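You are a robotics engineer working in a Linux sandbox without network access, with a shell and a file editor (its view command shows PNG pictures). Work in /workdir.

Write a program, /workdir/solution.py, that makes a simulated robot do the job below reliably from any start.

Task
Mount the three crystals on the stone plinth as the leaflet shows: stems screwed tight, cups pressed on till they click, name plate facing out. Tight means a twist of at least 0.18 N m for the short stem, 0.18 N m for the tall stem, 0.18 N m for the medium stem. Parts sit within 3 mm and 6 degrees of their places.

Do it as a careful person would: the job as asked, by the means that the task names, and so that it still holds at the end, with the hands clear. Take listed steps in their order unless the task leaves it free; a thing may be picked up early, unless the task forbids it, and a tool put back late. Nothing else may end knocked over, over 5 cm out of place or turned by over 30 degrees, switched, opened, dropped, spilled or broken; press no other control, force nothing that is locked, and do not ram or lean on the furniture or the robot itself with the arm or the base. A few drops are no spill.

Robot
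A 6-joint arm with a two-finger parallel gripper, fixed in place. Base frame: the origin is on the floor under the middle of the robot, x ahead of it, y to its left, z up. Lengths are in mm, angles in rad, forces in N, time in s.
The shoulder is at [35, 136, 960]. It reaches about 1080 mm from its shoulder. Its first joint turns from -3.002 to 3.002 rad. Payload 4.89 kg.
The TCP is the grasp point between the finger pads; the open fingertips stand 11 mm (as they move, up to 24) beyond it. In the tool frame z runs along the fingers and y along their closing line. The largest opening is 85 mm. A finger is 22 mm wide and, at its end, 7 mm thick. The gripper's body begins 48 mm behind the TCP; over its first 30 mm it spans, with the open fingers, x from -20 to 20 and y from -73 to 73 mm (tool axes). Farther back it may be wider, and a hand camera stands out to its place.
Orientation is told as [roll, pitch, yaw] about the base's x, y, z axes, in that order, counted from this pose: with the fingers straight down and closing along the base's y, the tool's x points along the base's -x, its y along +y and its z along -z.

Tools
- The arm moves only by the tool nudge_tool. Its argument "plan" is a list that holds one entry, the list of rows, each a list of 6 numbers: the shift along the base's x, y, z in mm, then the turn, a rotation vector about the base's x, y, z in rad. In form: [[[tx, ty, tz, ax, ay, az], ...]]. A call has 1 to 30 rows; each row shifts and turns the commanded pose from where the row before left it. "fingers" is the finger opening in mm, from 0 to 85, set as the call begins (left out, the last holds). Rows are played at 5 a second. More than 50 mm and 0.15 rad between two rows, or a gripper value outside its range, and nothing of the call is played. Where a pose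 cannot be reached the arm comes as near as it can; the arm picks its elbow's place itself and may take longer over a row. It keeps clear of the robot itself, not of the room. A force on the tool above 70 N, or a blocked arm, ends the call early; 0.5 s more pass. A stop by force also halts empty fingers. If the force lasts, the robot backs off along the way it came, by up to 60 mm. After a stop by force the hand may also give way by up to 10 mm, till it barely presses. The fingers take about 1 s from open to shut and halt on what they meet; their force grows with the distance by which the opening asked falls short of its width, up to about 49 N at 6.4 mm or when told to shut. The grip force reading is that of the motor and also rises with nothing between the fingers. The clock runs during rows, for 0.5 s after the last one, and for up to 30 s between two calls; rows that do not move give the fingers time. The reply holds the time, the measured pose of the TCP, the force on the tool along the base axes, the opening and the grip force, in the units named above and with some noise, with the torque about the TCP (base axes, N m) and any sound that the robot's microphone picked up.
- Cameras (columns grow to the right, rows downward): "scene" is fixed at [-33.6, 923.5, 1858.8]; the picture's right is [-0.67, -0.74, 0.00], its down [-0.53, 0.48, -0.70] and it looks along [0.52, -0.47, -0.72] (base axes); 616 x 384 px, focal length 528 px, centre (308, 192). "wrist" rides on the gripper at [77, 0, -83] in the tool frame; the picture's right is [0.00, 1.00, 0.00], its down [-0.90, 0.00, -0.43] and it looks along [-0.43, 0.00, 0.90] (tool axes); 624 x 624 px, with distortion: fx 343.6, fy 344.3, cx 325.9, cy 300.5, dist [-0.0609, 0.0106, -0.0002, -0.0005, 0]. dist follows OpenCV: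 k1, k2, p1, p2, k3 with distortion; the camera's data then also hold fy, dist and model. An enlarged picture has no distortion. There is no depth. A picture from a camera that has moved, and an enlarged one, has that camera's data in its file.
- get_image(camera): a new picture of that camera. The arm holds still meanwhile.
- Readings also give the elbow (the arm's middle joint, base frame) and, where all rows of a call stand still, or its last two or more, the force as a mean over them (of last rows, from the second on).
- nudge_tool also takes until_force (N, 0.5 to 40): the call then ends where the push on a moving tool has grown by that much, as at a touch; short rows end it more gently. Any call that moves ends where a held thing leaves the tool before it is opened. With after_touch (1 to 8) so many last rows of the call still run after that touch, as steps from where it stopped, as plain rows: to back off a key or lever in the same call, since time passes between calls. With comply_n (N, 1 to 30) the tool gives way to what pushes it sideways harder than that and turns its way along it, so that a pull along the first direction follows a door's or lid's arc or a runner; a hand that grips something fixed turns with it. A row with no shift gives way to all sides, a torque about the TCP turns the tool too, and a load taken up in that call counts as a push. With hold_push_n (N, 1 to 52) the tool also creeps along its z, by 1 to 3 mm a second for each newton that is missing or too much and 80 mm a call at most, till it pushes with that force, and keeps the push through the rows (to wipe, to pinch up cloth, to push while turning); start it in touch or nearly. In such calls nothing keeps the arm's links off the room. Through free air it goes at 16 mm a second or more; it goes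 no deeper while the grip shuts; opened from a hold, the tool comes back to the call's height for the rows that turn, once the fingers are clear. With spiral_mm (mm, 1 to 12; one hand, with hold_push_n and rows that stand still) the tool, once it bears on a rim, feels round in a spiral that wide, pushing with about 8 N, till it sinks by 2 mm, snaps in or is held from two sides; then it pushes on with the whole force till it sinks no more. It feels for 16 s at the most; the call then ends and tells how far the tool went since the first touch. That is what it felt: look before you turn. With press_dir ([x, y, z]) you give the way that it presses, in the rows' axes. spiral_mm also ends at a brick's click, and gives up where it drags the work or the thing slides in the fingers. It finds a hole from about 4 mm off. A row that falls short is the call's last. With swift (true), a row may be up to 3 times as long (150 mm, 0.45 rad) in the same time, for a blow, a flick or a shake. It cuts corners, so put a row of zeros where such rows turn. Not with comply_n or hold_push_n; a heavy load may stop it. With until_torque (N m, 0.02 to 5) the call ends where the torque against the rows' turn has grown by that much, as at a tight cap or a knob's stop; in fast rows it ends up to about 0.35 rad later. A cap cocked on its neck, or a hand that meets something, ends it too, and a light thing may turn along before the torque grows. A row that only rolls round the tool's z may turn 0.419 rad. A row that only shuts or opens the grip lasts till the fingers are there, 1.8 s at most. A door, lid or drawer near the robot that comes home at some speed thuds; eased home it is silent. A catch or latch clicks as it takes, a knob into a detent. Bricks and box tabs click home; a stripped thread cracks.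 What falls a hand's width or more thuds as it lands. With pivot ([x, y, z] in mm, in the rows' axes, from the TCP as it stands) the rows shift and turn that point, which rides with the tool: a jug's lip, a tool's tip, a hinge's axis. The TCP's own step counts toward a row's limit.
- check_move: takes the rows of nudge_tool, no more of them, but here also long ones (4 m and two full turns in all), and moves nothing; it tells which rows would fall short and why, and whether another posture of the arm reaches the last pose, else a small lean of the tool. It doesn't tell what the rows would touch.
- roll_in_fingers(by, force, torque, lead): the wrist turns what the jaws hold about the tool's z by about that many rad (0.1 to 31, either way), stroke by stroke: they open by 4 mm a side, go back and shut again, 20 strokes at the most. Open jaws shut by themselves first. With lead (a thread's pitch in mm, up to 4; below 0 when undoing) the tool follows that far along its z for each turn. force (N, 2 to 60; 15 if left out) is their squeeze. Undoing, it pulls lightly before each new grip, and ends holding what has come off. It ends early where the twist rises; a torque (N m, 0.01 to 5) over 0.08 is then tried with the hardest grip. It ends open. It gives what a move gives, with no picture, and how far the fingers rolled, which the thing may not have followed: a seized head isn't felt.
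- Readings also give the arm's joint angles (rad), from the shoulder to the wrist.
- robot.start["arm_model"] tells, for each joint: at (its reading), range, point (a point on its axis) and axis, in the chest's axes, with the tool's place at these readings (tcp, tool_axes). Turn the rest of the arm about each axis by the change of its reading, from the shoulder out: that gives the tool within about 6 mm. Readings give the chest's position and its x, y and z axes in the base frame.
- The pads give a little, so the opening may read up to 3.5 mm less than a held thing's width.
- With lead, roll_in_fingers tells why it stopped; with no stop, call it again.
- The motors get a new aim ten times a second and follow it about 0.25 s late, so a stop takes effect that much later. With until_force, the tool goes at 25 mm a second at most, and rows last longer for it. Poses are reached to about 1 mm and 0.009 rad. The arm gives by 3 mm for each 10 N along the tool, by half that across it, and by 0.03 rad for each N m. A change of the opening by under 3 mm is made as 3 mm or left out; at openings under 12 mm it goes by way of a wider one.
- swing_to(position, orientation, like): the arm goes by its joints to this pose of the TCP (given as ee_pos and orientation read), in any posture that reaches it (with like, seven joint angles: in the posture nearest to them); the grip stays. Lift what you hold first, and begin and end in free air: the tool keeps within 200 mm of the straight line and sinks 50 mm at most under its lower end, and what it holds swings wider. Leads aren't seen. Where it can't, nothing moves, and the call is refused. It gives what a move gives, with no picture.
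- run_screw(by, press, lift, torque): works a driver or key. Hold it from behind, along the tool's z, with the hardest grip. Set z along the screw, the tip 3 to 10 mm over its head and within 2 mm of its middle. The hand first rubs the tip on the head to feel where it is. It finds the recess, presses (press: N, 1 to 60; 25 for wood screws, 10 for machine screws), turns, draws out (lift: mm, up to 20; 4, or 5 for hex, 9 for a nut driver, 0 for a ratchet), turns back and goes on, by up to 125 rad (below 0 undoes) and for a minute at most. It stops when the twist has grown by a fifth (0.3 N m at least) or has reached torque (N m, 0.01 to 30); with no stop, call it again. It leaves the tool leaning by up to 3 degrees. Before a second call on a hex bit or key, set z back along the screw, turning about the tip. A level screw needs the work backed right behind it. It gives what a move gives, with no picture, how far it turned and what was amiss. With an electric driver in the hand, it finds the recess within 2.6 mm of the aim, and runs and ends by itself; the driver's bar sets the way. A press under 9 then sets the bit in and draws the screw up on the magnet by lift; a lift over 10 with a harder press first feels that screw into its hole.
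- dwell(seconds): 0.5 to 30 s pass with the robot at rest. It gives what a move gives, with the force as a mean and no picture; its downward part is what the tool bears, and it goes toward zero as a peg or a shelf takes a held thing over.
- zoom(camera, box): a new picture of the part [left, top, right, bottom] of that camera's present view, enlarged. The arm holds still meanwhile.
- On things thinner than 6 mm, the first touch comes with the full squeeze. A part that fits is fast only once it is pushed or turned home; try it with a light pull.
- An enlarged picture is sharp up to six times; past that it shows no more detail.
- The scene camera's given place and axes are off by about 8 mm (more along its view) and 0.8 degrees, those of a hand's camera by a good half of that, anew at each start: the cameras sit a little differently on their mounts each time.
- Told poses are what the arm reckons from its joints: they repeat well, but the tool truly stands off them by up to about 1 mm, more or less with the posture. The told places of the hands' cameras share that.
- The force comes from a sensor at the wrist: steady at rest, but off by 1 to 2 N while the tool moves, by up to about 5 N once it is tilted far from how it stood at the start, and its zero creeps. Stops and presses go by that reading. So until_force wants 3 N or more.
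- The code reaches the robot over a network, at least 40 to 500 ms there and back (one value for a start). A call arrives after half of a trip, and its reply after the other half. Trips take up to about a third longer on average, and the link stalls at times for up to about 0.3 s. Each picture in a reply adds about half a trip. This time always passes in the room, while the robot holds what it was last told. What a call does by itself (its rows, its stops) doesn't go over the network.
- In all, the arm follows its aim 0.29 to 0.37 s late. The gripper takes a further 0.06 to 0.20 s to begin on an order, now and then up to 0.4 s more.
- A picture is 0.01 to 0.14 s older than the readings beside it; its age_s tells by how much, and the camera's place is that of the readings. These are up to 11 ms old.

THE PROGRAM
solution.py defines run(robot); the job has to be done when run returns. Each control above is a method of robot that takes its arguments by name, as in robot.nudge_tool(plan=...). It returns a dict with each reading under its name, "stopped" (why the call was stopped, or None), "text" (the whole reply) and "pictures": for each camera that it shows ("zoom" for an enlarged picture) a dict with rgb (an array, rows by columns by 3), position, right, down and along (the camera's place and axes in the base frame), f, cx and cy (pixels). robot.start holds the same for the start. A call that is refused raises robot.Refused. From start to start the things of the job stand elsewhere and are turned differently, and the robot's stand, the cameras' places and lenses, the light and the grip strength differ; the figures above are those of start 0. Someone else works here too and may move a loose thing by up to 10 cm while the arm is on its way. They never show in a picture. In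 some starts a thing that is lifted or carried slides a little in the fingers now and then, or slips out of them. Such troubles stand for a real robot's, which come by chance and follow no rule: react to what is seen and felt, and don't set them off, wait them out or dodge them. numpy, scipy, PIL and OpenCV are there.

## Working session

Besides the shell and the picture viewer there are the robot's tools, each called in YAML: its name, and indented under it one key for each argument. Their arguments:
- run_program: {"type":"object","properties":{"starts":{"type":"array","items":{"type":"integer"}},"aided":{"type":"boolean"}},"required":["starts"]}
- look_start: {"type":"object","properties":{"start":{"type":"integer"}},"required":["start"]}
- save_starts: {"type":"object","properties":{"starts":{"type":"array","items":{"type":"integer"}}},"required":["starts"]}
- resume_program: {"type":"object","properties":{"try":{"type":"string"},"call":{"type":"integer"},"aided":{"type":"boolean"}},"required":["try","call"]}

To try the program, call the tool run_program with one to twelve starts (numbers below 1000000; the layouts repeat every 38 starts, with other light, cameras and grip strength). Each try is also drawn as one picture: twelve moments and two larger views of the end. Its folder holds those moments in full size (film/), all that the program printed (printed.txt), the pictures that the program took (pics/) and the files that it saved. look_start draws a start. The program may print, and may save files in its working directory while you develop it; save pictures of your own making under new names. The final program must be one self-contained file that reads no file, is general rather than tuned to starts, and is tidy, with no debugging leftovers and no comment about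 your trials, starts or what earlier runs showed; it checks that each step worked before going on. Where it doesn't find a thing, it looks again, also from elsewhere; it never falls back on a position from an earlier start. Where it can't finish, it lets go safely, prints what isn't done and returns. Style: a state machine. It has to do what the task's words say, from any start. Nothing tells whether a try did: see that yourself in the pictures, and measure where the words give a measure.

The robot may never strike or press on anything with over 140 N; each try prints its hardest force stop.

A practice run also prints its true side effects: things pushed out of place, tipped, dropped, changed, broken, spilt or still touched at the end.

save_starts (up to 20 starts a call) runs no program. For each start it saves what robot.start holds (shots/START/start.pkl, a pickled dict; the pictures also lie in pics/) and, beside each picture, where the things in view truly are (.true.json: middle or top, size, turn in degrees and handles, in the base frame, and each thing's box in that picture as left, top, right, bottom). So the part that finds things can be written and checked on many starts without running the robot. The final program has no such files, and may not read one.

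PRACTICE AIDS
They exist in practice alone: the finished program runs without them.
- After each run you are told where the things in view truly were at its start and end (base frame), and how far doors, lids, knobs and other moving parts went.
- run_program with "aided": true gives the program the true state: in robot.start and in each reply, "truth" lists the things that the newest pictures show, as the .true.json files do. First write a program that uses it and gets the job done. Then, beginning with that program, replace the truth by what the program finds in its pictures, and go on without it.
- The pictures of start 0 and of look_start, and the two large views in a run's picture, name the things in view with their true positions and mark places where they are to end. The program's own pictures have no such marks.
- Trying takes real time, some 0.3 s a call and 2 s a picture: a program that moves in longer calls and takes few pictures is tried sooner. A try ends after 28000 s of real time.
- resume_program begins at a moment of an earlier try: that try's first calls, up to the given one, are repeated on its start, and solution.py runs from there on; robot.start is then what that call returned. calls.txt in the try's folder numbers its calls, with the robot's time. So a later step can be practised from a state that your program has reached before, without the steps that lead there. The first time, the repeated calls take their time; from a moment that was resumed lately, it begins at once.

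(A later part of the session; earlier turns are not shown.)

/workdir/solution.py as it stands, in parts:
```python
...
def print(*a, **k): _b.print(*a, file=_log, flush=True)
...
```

View /tmp/m.png

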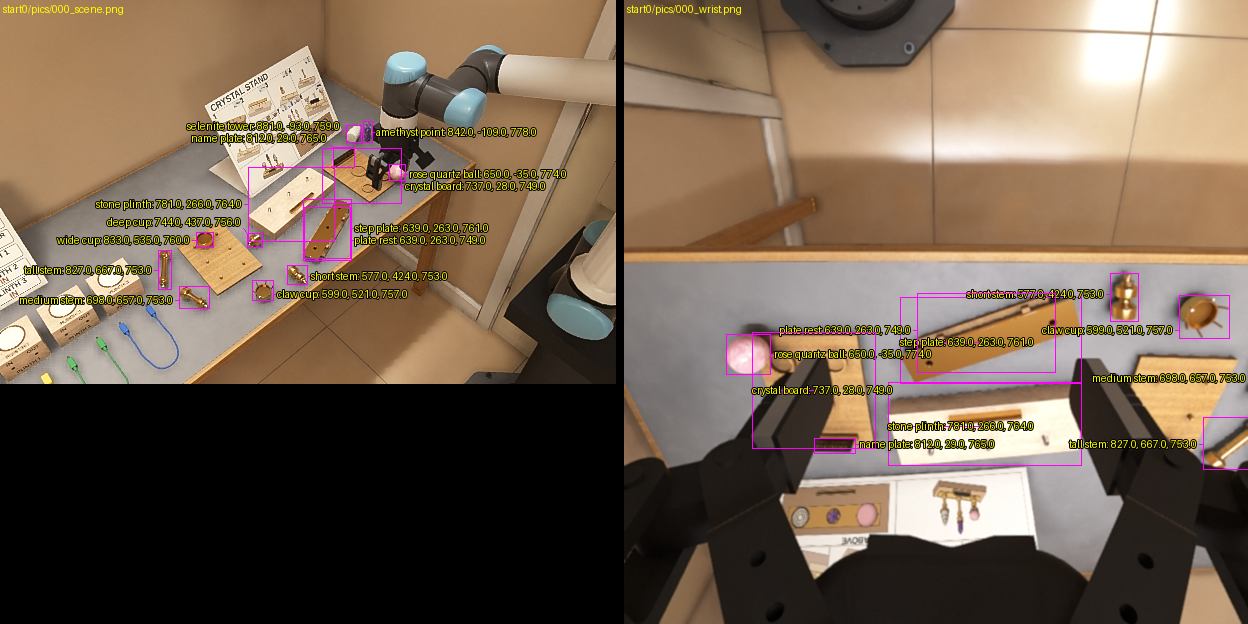

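```bash
cd /workdir && cut -c1-250 runs/015_start20/log.txt | head -30; echo; cut -c1-220 runs/016_start20/log.txt | tail -42; sed -n '/^def tr/,$p' runs/016_start20/solution.py; python -c "
import pickle;s=pickle.load(open('shots/0/start.pkl','rb'));print(s['arm_model']['range'],list(s.keys()))"
```

```text
#1 t233 _run_code<_run_module_as_main roll_in_fingers by=6.28 lead=1.25 torque=0.25 force=25| [746.1,276.8,826.1] [0.007,-0.009,0.088] F[0.3,-0.9,0.3] M[0.14,0.06,-0.01] g37.3/0 fingers rolled: 6.283; strokes: 4
#2 pic0 close_up<tr<_run_code
TRUE short stem [746.0, 277.0, 810.0] 111.0 0 [783.0, 837.0] [760.0, 197.0, 764.0] -70.0
#3 t265 _run_code<_run_module_as_main roll_in_fingers by=6.28 lead=1.25 torque=0.25 force=25| [745.6,276.6,825.3] [0.009,-0.012,0.092] F[-0.2,-0.5,0.4] M[0.07,-0.04,0.00] g37.6/0 fingers rolled: 6.283; strokes: 4
#4 pic1 close_up<tr<_run_code
TRUE short stem [746.0, 277.0, 808.0] 110.0 0 [781.0, 835.0] [760.0, 197.0, 764.0] -70.0
#5 t297 _run_code<_run_module_as_main roll_in_fingers by=6.28 lead=1.25 torque=0.25 force=25| [746.4,276.4,824.1] [0.028,-0.010,0.096] F[0.1,-0.9,-0.0] M[0.15,0.05,-0.01] g37.6/0 fingers rolled: 6.283; strokes: 4
#6 pic2 close_up<tr<_run_code
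TRUE short stem [746.0, 277.0, 807.0] 109.0 0 [780.0, 834.0] [760.0, 197.0, 764.0] -70.0
#7 t338 _run_code<_run_module_as_main roll_in_fingers by=6.28 lead=1.25 torque=0.25 force=25| [745.9,276.6,822.9] [0.009,-0.007,0.075] F[-0.2,-0.5,0.3] M[0.05,-0.04,-0.01] g37.6/0 fingers rolled: 5.76; strokes: 5; stopped: the twist at the wrist rose
#8 pic3 close_up<tr<_run_code
TRUE short stem [746.0, 277.0, 806.0] 106.0 0 [779.0, 833.0] [760.0, 197.0, 764.0] -70.0

#17 t248 fingers 1 fingers=36.0| [745.5,278.0,827.7] [0.054,-0.197,-1.429] F[0.0,0.2,1.0] M[-0.01,-0.01,-0.01] g35.6/0 
#18 t252  12 swift=True| [747.9,275.6,827.9] [0.052,-0.196,1.568] F[0.2,-1.5,-0.3] M[0.20,0.08,0.00] g35.6/0 
#19 t253 fingers 1 fingers=0.0| [746.8,275.5,827.8] [0.051,-0.196,1.567] F[-1.9,-1.9,0.0] M[0.21,-0.06,-0.03] g25.1/46 
#20 t259  21 until_torque=0.1| [745.3,277.8,827.4] [0.044,-0.196,-1.435] F[0.0,1.0,1.1] M[0.03,0.24,0.04] g24.8/46 
#21 t260 fingers 1 fingers=36.0| [745.4,277.7,827.6] [0.054,-0.190,-1.436] F[-0.2,0.5,0.7] M[0.01,-0.05,0.00] g35.6/0 
#22 t263  12 swift=True| [747.7,275.4,828.0] [0.052,-0.192,1.565] F[-0.2,-1.3,-0.4] M[0.16,0.02,0.00] g35.6/0 
#23 t265 fingers 1 fingers=0.0| [746.8,275.4,828.1] [0.052,-0.192,1.567] F[-2.0,-1.5,0.2] M[0.18,0.00,0.03] g25.1/45 
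#24 t270  21 until_torque=0.1| [745.3,278.1,827.5] [0.046,-0.192,-1.435] F[-0.5,1.2,0.9] M[0.04,0.13,0.04] g24.8/46 
#25 t271 fingers 1 fingers=36.0| [745.5,277.8,827.7] [0.054,-0.196,-1.436] F[-0.4,0.5,0.9] M[-0.03,-0.02,-0.01] g35.6/0 
#26 t274  12 swift=True| [747.7,275.6,827.4] [0.051,-0.190,1.566] F[0.4,-1.3,-0.5] M[0.17,0.10,-0.01] g35.6/0 
#27 t276 fingers 1 fingers=0.0| [747.0,275.5,827.5] [0.051,-0.190,1.566] F[-1.2,-1.6,-0.1] M[0.18,0.15,0.00] g25.1/46 
#28 t282  21 until_torque=0.1| [745.5,278.0,827.1] [0.045,-0.196,-1.440] F[-0.6,1.4,0.9] M[-0.03,0.11,-0.02] g25.1/46 
#29 t284 fingers 1 fingers=36.0| [745.6,277.8,827.6] [0.058,-0.190,-1.442] F[-0.3,0.5,0.3] M[0.00,-0.03,0.00] g36.0/0 
#30 t287  12 swift=True| [747.8,275.4,827.3] [0.053,-0.194,1.562] F[0.2,-1.4,-0.6] M[0.21,0.06,0.00] g36.0/0 
#31 t289 fingers 1 fingers=0.0| [746.9,275.4,827.5] [0.053,-0.194,1.562] F[-2.1,-1.7,0.1] M[0.20,0.01,0.01] g24.8/46 
#32 t293  9 until_torque=0.06| [746.4,275.3,827.4] [0.049,-0.194,1.266] F[-3.2,-1.3,0.1] M[0.12,-0.37,0.04] g24.8/46 
#33 t296  9 until_torque=0.06| [745.7,275.2,827.3] [0.045,-0.192,0.962] F[-0.2,-0.9,-0.4] M[0.11,0.03,0.03] g24.8/46 
#34 t299  9 until_torque=0.06| [745.2,275.3,827.2] [0.045,-0.192,0.667] F[-0.4,-0.8,-0.4] M[-0.18,-0.22,0.03] g24.8/46 
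#35 t303  9 until_torque=0.06| [745.0,275.5,827.0] [0.045,-0.194,0.361] F[-0.6,0.8,0.2] M[-0.12,-0.04,0.04] g24.8/46 
#36 t307  9 until_torque=0.06| [744.7,275.9,827.0] [0.045,-0.196,0.065] F[1.4,3.0,0.1] M[-0.61,-0.03,0.00] g24.8/46 
#37 t311  9 until_torque=0.06| [744.6,276.4,827.0] [0.044,-0.195,-0.239] F[-0.8,0.8,0.5] M[-0.35,0.03,-0.01] g24.8/46 
#38 t315  9 until_torque=0.06| [744.6,276.9,826.9] [0.044,-0.192,-0.539] F[-1.0,1.3,-2.3] M[-0.35,0.06,0.01] g24.8/46 
#39 t318  9 until_torque=0.06| [744.8,277.6,827.0] [0.043,-0.194,-0.836] F[-0.1,1.2,-2.0] M[-0.27,0.22,0.02] g24.8/46 
#40 t322  9 until_torque=0.06| [745.1,278.0,826.9] [0.043,-0.194,-1.138] F[0.5,1.5,-2.1] M[-0.24,0.30,0.02] g24.8/46 
#41 t324  9 until_torque=0.06| [745.3,278.3,826.8] [0.046,-0.194,-1.440] F[3.4,1.7,-3.4] M[0.04,0.30,0.03] g24.8/46 
#42 t327 fingers 1 fingers=36.0| [745.2,278.3,826.0] [0.052,-0.197,-1.442] F[-0.1,0.1,0.5] M[0.03,-0.10,0.01] g35.6/0 
#43 t330  12 swift=True| [746.2,277.0,827.3] [0.052,-0.197,1.557] F[0.3,-1.4,-0.6] M[0.18,0.07,0.02] g35.6/0 
#44 t332 fingers 1 fingers=0.0| [747.2,277.0,827.7] [0.049,-0.197,1.557] F[2.3,-1.4,-0.2] M[0.18,0.01,0.02] g25.1/46 
#45 t334  9 until_torque=0.06| [747.2,276.9,827.6] [0.047,-0.192,1.262] F[3.8,-1.2,-0.3] M[0.12,-0.20,0.03] g25.1/46 
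#46 t338  9 until_torque=0.06| [747.1,276.7,827.5] [0.045,-0.192,0.958] F[5.8,-0.6,-0.3] M[0.07,-0.23,0.04] g25.1/46 
#47 t342  9 until_torque=0.06| [746.9,276.5,827.5] [0.043,-0.195,0.655] F[6.5,-1.4,-0.7] M[-0.08,-0.16,0.05] g25.1/46 
#48 t344  9 until_torque=0.06| [746.0,276.0,827.5] [0.038,-0.197,0.447] F[-0.6,-0.4,-0.1] M[-0.16,-0.14,-0.17] g24.8/46 stopped in row 7: the torque grew by the amount asked
#49 pic0 close_up<tr
TRUE short stem [746.0, 277.0, 806.0] 109.0 0 [779.0, 833.0] [760.0, 197.0, 764.0] -70.0
#50 t345  3 | [745.9,276.0,827.5] [0.037,-0.202,0.442] F[-0.7,-0.2,-0.1] M[-0.35,-0.31,0.29] g24.8/46 
#51 t347  3 | [745.9,276.1,827.5] [0.037,-0.199,0.424] F[-0.5,0.0,0.1] M[-0.41,-0.29,0.23] g24.8/46 
#52 t348  3 | [745.9,276.0,827.4] [0.038,-0.199,0.408] F[-0.7,-0.0,0.1] M[-0.38,-0.24,0.37] g24.8/46 
#53 pic1 close_up<tr
TRUE short stem [746.0, 277.0, 806.0] 108.0 0 [779.0, 833.0] [760.0, 197.0, 764.0] -70.0
#54 t350 fingers 1 fingers=36.0| [746.0,276.1,827.5] [0.045,-0.195,0.393] F[-0.5,-0.1,-0.2] M[0.00,-0.05,-0.01] g35.6/0 
#55 pic2 close_up<tr
TRUE short stem [746.0, 277.0, 806.0] 108.0 0 [779.0, 833.0] [760.0, 197.0, 764.0] -70.0
def traces(views, shape, pose, reach):
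    return [trace for trace in (Trace(view, shape, pose, reach) for view in views) if trace.count > 5]


def solve(found, levers, spread, give):
    """The small motion that lays the outlines on the edges; give is how far each unknown may go."""
    step = np.zeros(len(give))
    for _ in range(4):
        matrix, vector = np.diag(1 / (np.square(give) + 1e-14)), np.zeros(len(give))
        for trace, lever in zip(found, levers):
            target, firm = trace.targets(lever @ step, spread)
            matrix += 0.1 * lever.T @ (firm[:, None] * lever)
            vector += 0.1 * lever.T @ (firm * target)
        step = np.linalg.solve(matrix, vector)
    return step


LEVEL = (5, 5, 0, 0, 0, 0.2)
UPRIGHT = (5, 5, 5, 0, 0, 0.2)
FREE = (5, 5, 5, 0.15, 0.15, 0.15)


def fit(shape, pose, views, give, spreads=(2.5, 1.5, 0.9, 0.5, 0.3), axes=np.eye(3)):
    """Refines a thing's pose; give holds the freedom of its shifts and turns along the axes."""
    basis = np.kron(np.eye(2), axes)
    for spread in spreads:
        middle = pose.at(shape.patch.mean(0))
        found = traces(views, shape, pose, 3 * spread)
        step = basis @ solve(found, [trace.lever(middle) @ basis for trace in found], spread, give)
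        pose = pose.turned(turn(step[3:]), middle).shifted(step[:3])
    return pose


def calibrate(optics, plinth, views):
    """Fits the plinth's pose and the camera's offset on its mount together."""
    for spread in (6, 5, 4, 3, 2, 1.5, 1, 0.7, 0.5, 0.5, 0.4):
        found = traces(views, SHAPES["plinth"], plinth, 3 * spread)
        levers = [np.hstack([t.lever(plinth.p), -t.lever(t.view.camera.p) @ np.kron(np.eye(2), t.view.camera.R)])
                  for t in found]
        step = solve(found, levers, spread, (8, 8, 2, 0, 0, 0.1, 4, 4, 4, 0.008, 0.008, 0.008))
        plinth = plinth.turned(turn(step[3:6]), plinth.p).shifted(step[:3])
        optics.offset = optics.offset @ Pose(step[6:9], turn(step[9:]))
    return plinth


def likeness(shape, pose, views, spread=0.6, least=1.0):
    """From 0 to 1: how much of the outline shows there, in the right colour and in at least so many views."""
    found = traces(views, shape, pose, 3 * spread)
    if not found:
        return 0.0
    edge = sum(trace.found(spread) for trace in found) / (sum(trace.weights.sum() for trace in found) + 3)
    patch = pose.at(shape.patch)
    tones = np.concatenate([sample(t.view.colour(shape.colour), t.view.project(patch))[t.view.sees(patch)]
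                            for t in found])
    return float(edge * ramp(tones.sum() / (len(tones) + 1e-6), 0.15, 0.7) * min(1.0, len(tones) / len(patch) / least))


def sweep(shape, views, spots, attitudes, grain, keep, count=4, allowed=lambda pose: True):
    """Tries the thing at all spots (n x 3) in all attitudes (poses relative to a spot); the best poses."""
    scores = np.zeros((len(attitudes), len(spots)), np.float32)
    size = np.abs(shape.patch - shape.patch.mean(0)).max()
    tiles = np.unique(np.floor(spots[:, :2] / (70 * grain)), axis=0, return_inverse=True)[1].ravel()
    for tile in np.unique(tiles):
        members = np.flatnonzero(tiles == tile)
        middle = spots[members].mean(0)
        around = np.vstack([spots[members][::1 + len(members) // 20] + size * d for d in (X, -X, Y, -Y)])
        votes, seen = np.zeros((2, len(attitudes), len(members)))
        for view in best_views(views, around, count):
            view = view.plumb(middle[2], grain)
            eye, (rows, columns) = view.camera.p, view.free.shape
            table, tone = view.edge_votes() * view.free, view.colour(shape.colour) * view.free
            for k, attitude in enumerate(attitudes):
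                pose = attitude.shifted(middle)
                outline = shape.outline(pose.local(eye))
                outline = outline[::1 + len(outline) // 70]
                points, patch = pose.at(outline[:, :3]), pose.at(shape.patch[::1 + len(shape.patch) // 14])
                uv = view.project(points)
                along = view.project(points + outline[:, 3:6] @ pose.R.T) - uv
                weights = outline[:, 6] * np.linalg.norm(along, axis=1)
                bins = np.rint(np.arctan2(along[:, 0], -along[:, 1]) / np.pi * view.BINS).astype(int) % view.BINS
                shifts = np.rint((spots[members] - middle)[:, :2] * [-1, 1] / view.grain(patch.mean(0))).astype(int)
                pixels = np.rint(np.vstack([uv, view.project(patch)])).astype(int)
                u = np.clip(shifts[:, :1] + pixels[:, 0], 0, columns - 1)
                index = np.clip(shifts[:, 1:] + pixels[:, 1], 0, rows - 1) * columns + u
                edge = table.take(index[:, :len(uv)] + bins * rows * columns) @ (weights / weights.sum())
                shown = view.free.take(index[:, len(uv):]).mean(1)
                votes[k] += edge * ramp(tone.take(index[:, len(uv):]).mean(1) / (shown + 1e-6), 0.1, 0.8)
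                seen[k] += shown
        scores[:, members] = votes / (seen + 0.3)
    best, tried = [], []
    column = 0 if isinstance(shape, Flat) else 2
    while len(best) < keep and len(tried) < 6 * keep and scores.size and scores.max() > 0.08:
        k, n = np.unravel_index(np.argmax(scores), scores.shape)
        pose = attitudes[k].shifted(spots[n])
        tried.append(n)
        best += [pose] * int(allowed(pose))
        away = np.linalg.norm(spots - spots[n], axis=1) / grain
        alike = [other.R[:, column] @ pose.R[:, column] > 0.9 for other in attitudes]
        scores[np.ix_(alike, away < 6)] = 0
        if np.sum(away[tried] < 14) >= 3:
            scores[:, away < 14] = 0
    return best


# ---------------------------------------------------------------- the bench and what is on it

def solid_distances(points, frames, solids):
    """Signed distance of each point to each solid; frames holds the axes of each solid."""
    q = np.abs((points - solids[:, None, :3]) @ frames).swapaxes(0, 1)
    is_round = solids[:, 6] > 0
    q[:, is_round, 0] = np.hypot(q[:, is_round, 0], q[:, is_round, 1])
    q[:, is_round, 1] = 0
    q -= solids[:, 3:6]
    return np.linalg.norm(np.maximum(q, 0), axis=2) + np.minimum(q.max(2), 0)


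def distances_to(name, pose, points):
    return solid_distances(pose.local(points), np.eye(3), SHAPES[name].solids).min(1)


def shared(name, pose, other, there):
    """The share of the smaller of two things that lies inside the other."""
    if np.linalg.norm(pose.at(SHAPES[name].middle) - there.at(SHAPES[other].middle)) > SHAPES[name].size + SHAPES[other].size:
        return 0.0
    return max(np.mean(distances_to(other, there, pose.at(SHAPES[name].patch)) < 0.5),
               np.mean(distances_to(name, pose, there.at(SHAPES[other].patch)) < 0.5))


def mosaic(views, points, kind):
    """Mean of a colour's map over the views at a grid of points, and how many views see each."""
    seen = np.array([view.sees(points) for view in views])
    values = np.array([sample(view.colour(kind), view.project(points)) for view in views])
    return (values * seen).sum(0) / np.maximum(seen.sum(0), 1), seen.sum(0)


def grid(frame, xs, ys):
    x, y = np.meshgrid(xs, ys, indexing="ij")
    return frame.at(np.stack([x, y, np.zeros(x.shape)], axis=2))


class Bench:
    """The bench top: a frame whose x leads away from the robot, and its bounds in that frame."""

    def __init__(self, frame, low, high):
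        self.frame, self.low, self.high = frame, np.array(low), np.array(high)

    @classmethod
    def seen_in(cls, views, optics, near):
        """Learns the tint of the grey top and finds its sides."""
        steps = np.arange(-1300, 1300, 5.0)
        frame = level_pose((near[0], near[1], BENCH_HEIGHT), 0)
        points = grid(frame, steps, steps)
        inner = points[180:-180, 180:-180]
        tones = np.vstack([sample(view.tones, view.project(inner))[view.sees(inner)] for view in views])
        counts, borders = np.histogram(tones[:, 1], 45, (-0.45, 0.45))
        common = borders[np.argmax(ndimage.gaussian_filter1d(counts, 1.5))] + 0.01
        optics.tint = np.median(tones[np.abs(tones[:, 1] - common) < 0.06, 1:], axis=0)
        labels, _ = ndimage.label(ndimage.binary_opening(mosaic(views, points, "bench")[0] > 0.6, iterations=2))
        sizes = np.bincount(labels.ravel())[1:]
        if not len(sizes) or sizes.max() < 6000:
            raise Trouble("the bench is not in view")
        top = labels == 1 + sizes.argmax()
        rim = points[top & ~ndimage.binary_erosion(top)]

        def straightness(yaw):
            return np.square(np.unique(np.floor(rim @ heading(yaw) / 8), return_counts=True)[1]).sum()

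        frame = level_pose(frame.p, max(yaw_of(near) + np.arange(-1.3, 1.3, 0.004), key=straightness))
        low, high = np.percentile(frame.local(points[top])[:, :2], [0.3, 99.7], axis=0)
        return cls(frame, low - 12, high + 12)

    @property
    def level(self):
        return self.frame.p[2]

    def inset(self, points):
        """How far points lie inside the bench's sides."""
        q = self.frame.local(points)[..., :2]
< truncated lines 234-1085 >
...0], [-0.984209, 0.177013, 0.0], [0.0, -0.0, 1.0]]), 'other leaflet': ([1058.598, 1052.978, 740.0], [[-0.006024, 0.999982, -0.0], [-0.999982, -0.006024, 0.0], [0.0, 0.0, 1.0]]), 'crystal board': ([689.848, -25.278, 739.719], [[-0.001976, 0.999998, -0.0], [-0.999998, -0.001976, 0.0], [0.0, 0.0, 1.0]]), 'peg board': ([690.097, 484.551, 739.719], [[0.00256, -0.999997, -0.0], [0.999997, 0.00256, -0.0], [0.0, -0.0, 1.0]]), 'step plate': ([773.785, 201.33, 773.719], [[-0.336534, -0.941671, -0.0], [0.941671, -0.336534, -0.0], [-0.0, -0.0, 1.0]]), 'name plate': ([764.848, -25.426, 749.719], [[-0.001976, 0.999998, -0.0], [-0.999998, -0.001976, 0.0], [0.0, 0.0, 1.0]]), 'plate rest': ([572.687, 270.847, 739.719], [[0.137551, -0.990495, -0.0], [0.990495, 0.137551, -0.0], [0.0, -0.0, 1.0]]), 'short stem': ([643.222, 162.795, 740.116], [[0.997475, 0.07102, 0.0], [-0.07102, 0.997475, 0.0], [-0.0, -0.0, 1.0]]), 'tall stem': ([739.094, 638.576, 756.053], [[-0.030102, 0.627365, 0.778144], [0.015722, 0.778697, -0.627203], [-0.999423, -0.006646, -0.033303]]), 'medium stem': ([669.694, 391.749, 755.044], [[-0.014119, 0.567167, 0.823482], [0.049027, 0.822966, -0.565971], [-0.998698, 0.032382, -0.039426]]), 'claw cup': ([581.446, 644.631, 740.428], [[0.726565, -0.687098, 8.8e-05], [0.687085, 0.726552, 0.006071], [-0.004236, -0.004351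, 0.999982]]), 'deep cup': ([715.087, 432.604, 750.316], [[0.390505, 0.920589, -0.00472], [-0.920591, 0.390471, -0.006694], [-0.004319, 0.006959, 0.999966]]), 'wide cup': ([796.218, 473.226, 744.92], [[0.784738, -0.006929, 0.619789], [-0.002194, 0.9999, 0.013957], [-0.619824, -0.012312, 0.784644]]), 'rose quartz ball': ([578.562, -161.319, 741.14], [[0.999975, 0.007063, 0.000287], [-0.007063, 0.999974, 0.001091], [-0.000279, -0.001093, 0.999999]]), 'amethyst point': ([510.343, 38.386, 741.254], [[0.863396, -0.504507, 0.004324], [0.504518, 0.863399, -0.001774], [-0.002839, 0.003713, 0.999989]]), 'selenite tower': ([864.92, -130.977, 740.541], [[0.999644, 0.026312, -0.004484], [-0.026297, 0.999649, 0.003288], [0.004569, -0.003168, 0.999985]])}, 'clutter': [[-55.0, 652.7, 9.0, 12.0, 12.0, 9.0, 0.0], [-55.0, 668.7, 9.0, 12.0, 12.0, 9.0, 0.0], [-55.0, 732.7, 15.0, 12.0, 12.0, 15.0, 0.0], [-55.0, 780.7, 15.0, 12.0, 12.0, 15.0, 0.0], [-55.0, 796.7, 9.0, 12.0, 12.0, 9.0, 0.0], [-39.0, 524.7, 21.0, 12.0, 12.0, 21.0, 0.0], [-39.0, 540.7, 9.0, 12.0, 12.0, 9.0, 0.0], [-39.0, 588.7, 15.0, 12.0, 12.0, 15.0, 0.0], [-39.0, 604.7, 15.0, 12.0, 12.0, 15.0, 0.0], [-39.0, 652.7, 21.0, 12.0, 12.0, 21.0, 0.0], [-39.0, 668.7, 9.0, 12.0, 12.0, 9.0, 0.0], [-39.0, 716.7, 21.0, 12.0, 12.0, 21.0, 0.0], [-39.0, 732.7, 15.0, 12.0, 12.0, 15.0, 0.0], [-39.0, 780.7, 21.0, 12.0, 12.0, 21.0, 0.0], [-39.0, 796.7, 9.0, 12.0, 12.0, 9.0, 0.0], [-23.0, 524.7, 21.0, 12.0, 12.0, 21.0, 0.0], [-23.0, 540.7, 9.0, 12.0, 12.0, 9.0, 0.0], [-23.0, 588.7, 15.0, 12.0, 12.0, 15.0, 0.0], [-23.0, 604.7, 15.0, 12.0, 12.0, 15.0, 0.0], [-23.0, 652.7, 21.0, 12.0, 12.0, 21.0, 0.0], [-23.0, 668.7, 9.0, 12.0, 12.0, 9.0, 0.0], [-23.0, 716.7, 15.0, 12.0, 12.0, 15.0, 0.0], [-23.0, 732.7, 15.0, 12.0, 12.0, 15.0, 0.0], [-23.0, 780.7, 15.0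, 12.0, 12.0, 15.0, 0.0], [-23.0, 796.7, 9.0, 12.0, 12.0, 9.0, 0.0], [25.0, 508.7, 69.0, 12.0, 12.0, 69.0, 0.0], [25.0, 524.7, 69.0, 12.0, 12.0, 69.0, 0.0], [25.0, 540.7, 69.0, 12.0, 12.0, 69.0, 0.0], [25.0, 556.7, 69.0, 12.0, 12.0, 69.0, 0.0], [25.0, 572.7, 69.0, 12.0, 12.0, 69.0, 0.0], [25.0, 588.7, 69.0, 12.0, 12.0, 69.0, 0.0], [25.0, 604.7, 69.0, 12.0, 12.0, 69.0, 0.0], [25.0, 636.7, 69.0, 12.0, 12.0, 69.0, 0.0], [25.0, 652.7, 69.0, 12.0, 12.0, 69.0, 0.0], [25.0, 668.7, 69.0, 12.0, 12.0, 69.0, 0.0], [25.0, 684.7, 69.0, 12.0, 12.0, 69.0, 0.0], [25.0, 700.7, 69.0, 12.0, 12.0, 69.0, 0.0], [25.0, 716.7, 69.0, 12.0, 12.0, 69.0, 0.0], [25.0, 732.7, 69.0, 12.0, 12.0, 69.0, 0.0], [25.0, 748.7, 69.0, 12.0, 12.0, 69.0, 0.0], [25.0, 764.7, 69.0, 12.0, 12.0, 69.0, 0.0], [25.0, 780.7, 63.0, 12.0, 12.0, 63.0, 0.0], [25.0, 796.7, 57.0, 12.0, 12.0, 57.0, 0.0], [25.0, 812.7, 45.0, 12.0, 12.0, 45.0, 0.0], [25.0, 828.7, 39.0, 12.0, 12.0, 39.0, 0.0], [25.0, 844.7, 27.0, 12.0, 12.0, 27.0, 0.0], [25.0, 860.7, 21.0, 12.0, 12.0, 21.0, 0.0], [41.0, 508.7, 69.0, 12.0, 12.0, 69.0, 0.0], [41.0, 524.7, 69.0, 12.0, 12.0, 69.0, 0.0], [41.0, 540.7, 69.0, 12.0, 12.0, 69.0, 0.0], [41.0, 556.7, 69.0, 12.0, 12.0, 69.0, 0.0], [41.0, 572.7, 69.0, 12.0, 12.0, 69.0, 0.0], [41.0, 588.7, 69.0, 12.0, 12.0, 69.0, 0.0], [41.0, 604.7, 69.0, 12.0, 12.0, 69.0, 0.0], [41.0, 620.7, 69.0, 12.0, 12.0, 69.0, 0.0], [41.0, 636.7, 69.0, 12.0, 12.0, 69.0, 0.0], [41.0, 652.7, 69.0, 12.0, 12.0, 69.0, 0.0], [41.0, 668.7, 69.0, 12.0, 12.0, 69.0, 0.0], [41.0, 684.7, 69.0, 12.0, 12.0, 69.0, 0.0], [41.0, 700.7, 69.0, 12.0, 12.0, 69.0, 0.0], [41.0, 716.7, 69.0, 12.0, 12.0, 69.0, 0.0], [41.0, 732.7, 69.0, 12.0, 12.0, 69.0, 0.0], [41.0, 748.7, 69.0, 12.0, 12.0, 69.0, 0.0], [41.0, 764.7, 69.0, 12.0, 12.0, 69.0, 0.0], [41.0, 780.7, 63.0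, 12.0, 12.0, 63.0, 0.0], [41.0, 796.7, 57.0, 12.0, 12.0, 57.0, 0.0], [41.0, 812.7, 51.0, 12.0, 12.0, 51.0, 0.0], [41.0, 828.7, 45.0, 12.0, 12.0, 45.0, 0.0], [41.0, 844.7, 33.0, 12.0, 12.0, 33.0, 0.0], [41.0, 860.7, 27.0, 12.0, 12.0, 27.0, 0.0], [41.0, 876.7, 15.0, 12.0, 12.0, 15.0, 0.0], [41.0, 892.7, 9.0, 12.0, 12.0, 9.0, 0.0], [57.0, 508.7, 69.0, 12.0, 12.0, 69.0, 0.0], [57.0, 524.7, 69.0, 12.0, 12.0, 69.0, 0.0], [57.0, 540.7, 69.0, 12.0, 12.0, 69.0, 0.0], [57.0, 556.7, 69.0, 12.0, 12.0, 69.0, 0.0], [57.0, 572.7, 69.0, 12.0, 12.0, 69.0, 0.0], [57.0, 588.7, 69.0, 12.0, 12.0, 69.0, 0.0], [57.0, 604.7, 69.0, 12.0, 12.0, 69.0, 0.0], [57.0, 620.7, 69.0, 12.0, 12.0, 69.0, 0.0], [57.0, 636.7, 69.0, 12.0, 12.0, 69.0, 0.0], [57.0, 652.7, 69.0, 12.0, 12.0, 69.0, 0.0], [57.0, 668.7, 69.0, 12.0, 12.0, 69.0, 0.0], [57.0, 684.7, 69.0, 12.0, 12.0, 69.0, 0.0], [57.0, 700.7, 69.0, 12.0, 12.0, 69.0, 0.0], [57.0, 716.7, 57.0, 12.0, 12.0, 57.0, 0.0], [57.0, 732.7, 57.0, 12.0, 12.0, 57.0, 0.0], [57.0, 748.7, 57.0, 12.0, 12.0, 57.0, 0.0], [57.0, 764.7, 57.0, 12.0, 12.0, 57.0, 0.0], [57.0, 780.7, 57.0, 12.0, 12.0, 57.0, 0.0], [57.0, 796.7, 51.0, 12.0, 12.0, 51.0, 0.0], [57.0, 812.7, 51.0, 12.0, 12.0, 51.0, 0.0], [57.0, 828.7, 45.0, 12.0, 12.0, 45.0, 0.0], [57.0, 844.7, 39.0, 12.0, 12.0, 39.0, 0.0], [57.0, 860.7, 33.0, 12.0, 12.0, 33.0, 0.0], [57.0, 876.7, 21.0, 12.0, 12.0, 21.0, 0.0], [57.0, 892.7, 15.0, 12.0, 12.0, 15.0, 0.0], [73.0, 508.7, 69.0, 12.0, 12.0, 69.0, 0.0], [73.0, 524.7, 69.0, 12.0, 12.0, 69.0, 0.0], [73.0, 540.7, 69.0, 12.0, 12.0, 69.0, 0.0], [73.0, 556.7, 69.0, 12.0, 12.0, 69.0, 0.0], [73.0, 572.7, 69.0, 12.0, 12.0, 69.0, 0.0], [73.0, 588.7, 69.0, 12.0, 12.0, 69.0, 0.0], [73.0, 604.7, 69.0, 12.0, 12.0, 69.0, 0.0], [73.0, 620.7, 69.0, 12.0, 12.0, 69.0, 0.0], [73.0, 636.7, 69.0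, 12.0, 12.0, 69.0, 0.0], [73.0, 652.7, 69.0, 12.0, 12.0, 69.0, 0.0], [73.0, 668.7, 69.0, 12.0, 12.0, 69.0, 0.0], [73.0, 684.7, 69.0, 12.0, 12.0, 69.0, 0.0], [73.0, 700.7, 69.0, 12.0, 12.0, 69.0, 0.0], [73.0, 716.7, 63.0, 12.0, 12.0, 63.0, 0.0], [73.0, 732.7, 57.0, 12.0, 12.0, 57.0, 0.0], [73.0, 748.7, 45.0, 12.0, 12.0, 45.0, 0.0], [73.0, 764.7, 45.0, 12.0, 12.0, 45.0, 0.0], [73.0, 780.7, 51.0, 12.0, 12.0, 51.0, 0.0], [73.0, 796.7, 51.0, 12.0, 12.0, 51.0, 0.0], [73.0, 812.7, 51.0, 12.0, 12.0, 51.0, 0.0], [73.0, 828.7, 45.0, 12.0, 12.0, 45.0, 0.0], [73.0, 844.7, 39.0, 12.0, 12.0, 39.0, 0.0], [73.0, 860.7, 33.0, 12.0, 12.0, 33.0, 0.0], [73.0, 876.7, 27.0, 12.0, 12.0, 27.0, 0.0], [73.0, 892.7, 21.0, 12.0, 12.0, 21.0, 0.0], [73.0, 908.7, 9.0, 12.0, 12.0, 9.0, 0.0], [89.0, 508.7, 57.0, 12.0, 12.0, 57.0, 0.0], [89.0, 524.7, 57.0, 12.0, 12.0, 57.0, 0.0], [89.0, 540.7, 57.0, 12.0, 12.0, 57.0, 0.0], [89.0, 556.7, 57.0, 12.0, 12.0, 57.0, 0.0], [89.0, 572.7, 51.0, 12.0, 12.0, 51.0, 0.0], [89.0, 588.7, 57.0, 12.0, 12.0, 57.0, 0.0], [89.0, 604.7, 57.0, 12.0, 12.0, 57.0, 0.0], [89.0, 620.7, 57.0, 12.0, 12.0, 57.0, 0.0], [89.0, 636.7, 57.0, 12.0, 12.0, 57.0, 0.0], [89.0, 652.7, 57.0, 12.0, 12.0, 57.0, 0.0], [89.0, 668.7, 57.0, 12.0, 12.0, 57.0, 0.0], [89.0, 684.7, 57.0, 12.0, 12.0, 57.0, 0.0], [89.0, 700.7, 57.0, 12.0, 12.0, 57.0, 0.0], [89.0, 716.7, 57.0, 12.0, 12.0, 57.0, 0.0], [89.0, 732.7, 57.0, 12.0, 12.0, 57.0, 0.0], [89.0, 748.7, 51.0, 12.0, 12.0, 51.0, 0.0], [89.0, 764.7, 51.0, 12.0, 12.0, 51.0, 0.0], [89.0, 780.7, 39.0, 12.0, 12.0, 39.0, 0.0], [89.0, 796.7, 39.0, 12.0, 12.0, 39.0, 0.0], [89.0, 812.7, 39.0, 12.0, 12.0, 39.0, 0.0], [89.0, 828.7, 39.0, 12.0, 12.0, 39.0, 0.0], [89.0, 844.7, 39.0, 12.0, 12.0, 39.0, 0.0], [89.0, 860.7, 33.0, 12.0, 12.0, 33.0, 0.0], [89.0, 876.7, 27.0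, 12.0, 12.0, 27.0, 0.0], [89.0, 892.7, 21.0, 12.0, 12.0, 21.0, 0.0], [89.0, 908.7, 15.0, 12.0, 12.0, 15.0, 0.0], [105.0, 508.7, 45.0, 12.0, 12.0, 45.0, 0.0], [105.0, 524.7, 45.0, 12.0, 12.0, 45.0, 0.0], [105.0, 540.7, 45.0, 12.0, 12.0, 45.0, 0.0], [105.0, 556.7, 45.0, 12.0, 12.0, 45.0, 0.0], [105.0, 572.7, 45.0, 12.0, 12.0, 45.0, 0.0], [105.0, 588.7, 45.0, 12.0, 12.0, 45.0, 0.0], [105.0, 604.7, 39.0, 12.0, 12.0, 39.0, 0.0], [105.0, 620.7, 45.0, 12.0, 12.0, 45.0, 0.0], [105.0, 636.7, 45.0, 12.0, 12.0, 45.0, 0.0], [105.0, 652.7, 45.0, 12.0, 12.0, 45.0, 0.0], [105.0, 668.7, 45.0, 12.0, 12.0, 45.0, 0.0], [105.0, 684.7, 39.0, 12.0, 12.0, 39.0, 0.0], [105.0, 700.7, 45.0, 12.0, 12.0, 45.0, 0.0], [105.0, 716.7, 45.0, 12.0, 12.0, 45.0, 0.0], [105.0, 732.7, 45.0, 12.0, 12.0, 45.0, 0.0], [105.0, 748.7, 45.0, 12.0, 12.0, 45.0, 0.0], [105.0, 764.7, 45.0, 12.0, 12.0, 45.0, 0.0], [105.0, 780.7, 45.0, 12.0, 12.0, 45.0, 0.0], [105.0, 796.7, 33.0, 12.0, 12.0, 33.0, 0.0], [105.0, 812.7, 33.0, 12.0, 12.0, 33.0, 0.0], [105.0, 828.7, 27.0, 12.0, 12.0, 27.0, 0.0], [105.0, 844.7, 27.0, 12.0, 12.0, 27.0, 0.0], [105.0, 860.7, 27.0, 12.0, 12.0, 27.0, 0.0], [105.0, 876.7, 27.0, 12.0, 12.0, 27.0, 0.0], [105.0, 892.7, 27.0, 12.0, 12.0, 27.0, 0.0], [105.0, 908.7, 15.0, 12.0, 12.0, 15.0, 0.0], [105.0, 924.7, 9.0, 12.0, 12.0, 9.0, 0.0], [121.0, 524.7, 27.0, 12.0, 12.0, 27.0, 0.0], [121.0, 540.7, 27.0, 12.0, 12.0, 27.0, 0.0], [121.0, 556.7, 27.0, 12.0, 12.0, 27.0, 0.0], [121.0, 572.7, 27.0, 12.0, 12.0, 27.0, 0.0], [121.0, 588.7, 27.0, 12.0, 12.0, 27.0, 0.0], [121.0, 604.7, 27.0, 12.0, 12.0, 27.0, 0.0], [121.0, 620.7, 27.0, 12.0, 12.0, 27.0, 0.0], [121.0, 636.7, 21.0, 12.0, 12.0, 21.0, 0.0], [121.0, 652.7, 27.0, 12.0, 12.0, 27.0, 0.0], [121.0, 668.7, 27.0, 12.0, 12.0, 27.0, 0.0], [121.0, 684.7, 27.0, 12.0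, 12.0, 27.0, 0.0], [121.0, 700.7, 27.0, 12.0, 12.0, 27.0, 0.0], [121.0, 716.7, 27.0, 12.0, 12.0, 27.0, 0.0], [121.0, 732.7, 27.0, 12.0, 12.0, 27.0, 0.0], [121.0, 748.7, 27.0, 12.0, 12.0, 27.0, 0.0], [121.0, 764.7, 27.0, 12.0, 12.0, 27.0, 0.0], [121.0, 780.7, 27.0, 12.0, 12.0, 27.0, 0.0], [121.0, 796.7, 27.0, 12.0, 12.0, 27.0, 0.0], [121.0, 812.7, 27.0, 12.0, 12.0, 27.0, 0.0], [121.0, 828.7, 27.0, 12.0, 12.0, 27.0, 0.0], [121.0, 844.7, 21.0, 12.0, 12.0, 21.0, 0.0], [121.0, 860.7, 21.0, 12.0, 12.0, 21.0, 0.0], [121.0, 876.7, 21.0, 12.0, 12.0, 21.0, 0.0], [121.0, 892.7, 21.0, 12.0, 12.0, 21.0, 0.0], [121.0, 908.7, 15.0, 12.0, 12.0, 15.0, 0.0], [121.0, 924.7, 15.0, 12.0, 12.0, 15.0, 0.0], [121.0, 940.7, 9.0, 12.0, 12.0, 9.0, 0.0], [137.0, 572.7, 9.0, 12.0, 12.0, 9.0, 0.0], [137.0, 588.7, 9.0, 12.0, 12.0, 9.0, 0.0], [137.0, 636.7, 15.0, 12.0, 12.0, 15.0, 0.0], [137.0, 652.7, 15.0, 12.0, 12.0, 15.0, 0.0], [137.0, 668.7, 9.0, 12.0, 12.0, 9.0, 0.0], [137.0, 684.7, 15.0, 12.0, 12.0, 15.0, 0.0], [137.0, 700.7, 15.0, 12.0, 12.0, 15.0, 0.0], [137.0, 716.7, 15.0, 12.0, 12.0, 15.0, 0.0], [137.0, 732.7, 15.0, 12.0, 12.0, 15.0, 0.0], [137.0, 748.7, 9.0, 12.0, 12.0, 9.0, 0.0], [137.0, 764.7, 15.0, 12.0, 12.0, 15.0, 0.0], [137.0, 780.7, 15.0, 12.0, 12.0, 15.0, 0.0], [137.0, 796.7, 9.0, 12.0, 12.0, 9.0, 0.0], [137.0, 812.7, 15.0, 12.0, 12.0, 15.0, 0.0], [137.0, 828.7, 15.0, 12.0, 12.0, 15.0, 0.0], [137.0, 844.7, 15.0, 12.0, 12.0, 15.0, 0.0], [137.0, 860.7, 15.0, 12.0, 12.0, 15.0, 0.0], [137.0, 876.7, 9.0, 12.0, 12.0, 9.0, 0.0], [137.0, 892.7, 9.0, 12.0, 12.0, 9.0, 0.0], [137.0, 908.7, 9.0, 12.0, 12.0, 9.0, 0.0], [137.0, 924.7, 9.0, 12.0, 12.0, 9.0, 0.0], [137.0, 940.7, 9.0, 12.0, 12.0, 9.0, 0.0]], 'bench': (([728.904, 176.633, 739.719], [[0.99998, 0.006256, 0.0], [-0.006256, 0.99998, 0.0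], [0.0, 0.0, 1.0]]), [-247.99530292983275, -500.2686254080043], [449.3313795123655, 1305.5627703151106]), 'offset': ([0.72, 1.48, 0.833], [[0.999941, 0.005151, 0.00961], [-0.005114, 0.99998, -0.003847], [-0.009629, 0.003798, 0.999946]]), 'tint': [0.17648637294769287, -0.011269605718553066], 'held': 'short stem', 'in_hand': ([-0.123, -0.0, 43.284], [[-0.999996, 0.001917, 0.002], [0.001917, 0.999998, 0.0], [-0.002, 4e-06, -0.999998]]), 'aim': ([746.5, 276.9, 827.4], [[-0.997035, -0.07693, 0.001763], [-0.076924, 0.997032, 0.003145], [-0.002, 0.003, -0.999994]]), 'kin': {'limits': [[-2.96706, 2.96706], [-1.65806, 1.95477], [0.03491, 2.86234], [-1.15192, 4.76475], [-2.96706, 2.96706], [-3.05433, 3.05433]], 'base': [60.1, 0.0, 960.0], 'upper': 424.99623814504815, 'fore': 392.0388497493309, 'aside': 134.04615, 'wrist': 100.01077, 'hand': 242.07561}, 'lens': {'f': 343.6, 'cx': 325.9, 'cy': 300.5}}
def tr(arm,n):
    arm.close_up(arm.tool.at(30*Z),70); t=TRUTH[n]; print('TRUE',n,t['centre'],t['yaw'],t['tilt'],t['foot_top_z'],TRUTH['stone plinth']['centre'],TRUTH['stone plinth']['yaw'])
def run(robot):
    robot=Spy(robot); scene,arm=dev_load(robot); s=Surveyor(arm,scene); P=Planner(arm,scene); F=Fitter(arm,scene)
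    n=arm.held; arm.held=None
    stem=arm.tool@arm.in_hand; pinch=stem.at(32*Z)
    arm.fingers(36)
    home=Pose(arm.tool.p,turn_onto(arm.tool.axis,-Z)@arm.tool.R).turned(turn(-0.2*np.cross(Z,heading(0.35))),pinch)
    def at(a,sunk): return home.turned(turn(-a*Z),pinch).shifted(-sunk*Z)
    total=0; a=0
    for k in range(9):
        arm.play([at(b,total*0.199) for b in np.linspace(a,-1.5,int((a+1.5)/0.14)+2)],rest=1,swift=True) if k==0 else arm.play([at(b,total*0.199) for b in np.linspace(a,-1.5,10)],rest=2,swift=True)
        arm.fingers(0)
        if k<7:
            st=arm.play([at(b,(total+b+1.5)*0.199) for b in np.linspace(-1.5,1.5,22)[1:]],until_torque=0.1); total+=3; a=1.5
        else:
            for j in range(10):
                st=arm.play([at(b,(total+b+1.5)*0.199) for b in np.linspace(-1.5+.3*j,-1.2+.3*j,8)[1:]],rest=2,until_torque=0.06)
                if st or abs(arm.moment[2])>0.08: break
            else: total+=3; a=1.5
            if st or abs(arm.moment[2])>0.08:
                tr(arm,n); home=arm.aim
                for j in range(1,25):
                    arm.play([at(0.02*j,0)],rest=2)
                    if abs(arm.moment[2])>0.33: break
                tr(arm,n); arm.fingers(36); tr(arm,n); return
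        arm.fingers(36)
[[-2.96706, 2.96706], [-1.65806, 1.95477], [0.0, 0.0], [0.03491, 2.86234], [-1.15192, 4.76475], [-2.96706, 2.96706], [-3.05433, 3.05433]] ['stopped', 'text', 'time_s', 'ee_pos', 'orientation', 'contact_force', 'moment', 'finger_gap', 'finger_force', 'joint angles', 'elbow', 'chest position', 'chest axes', 'pictures', 'arm_model']
```

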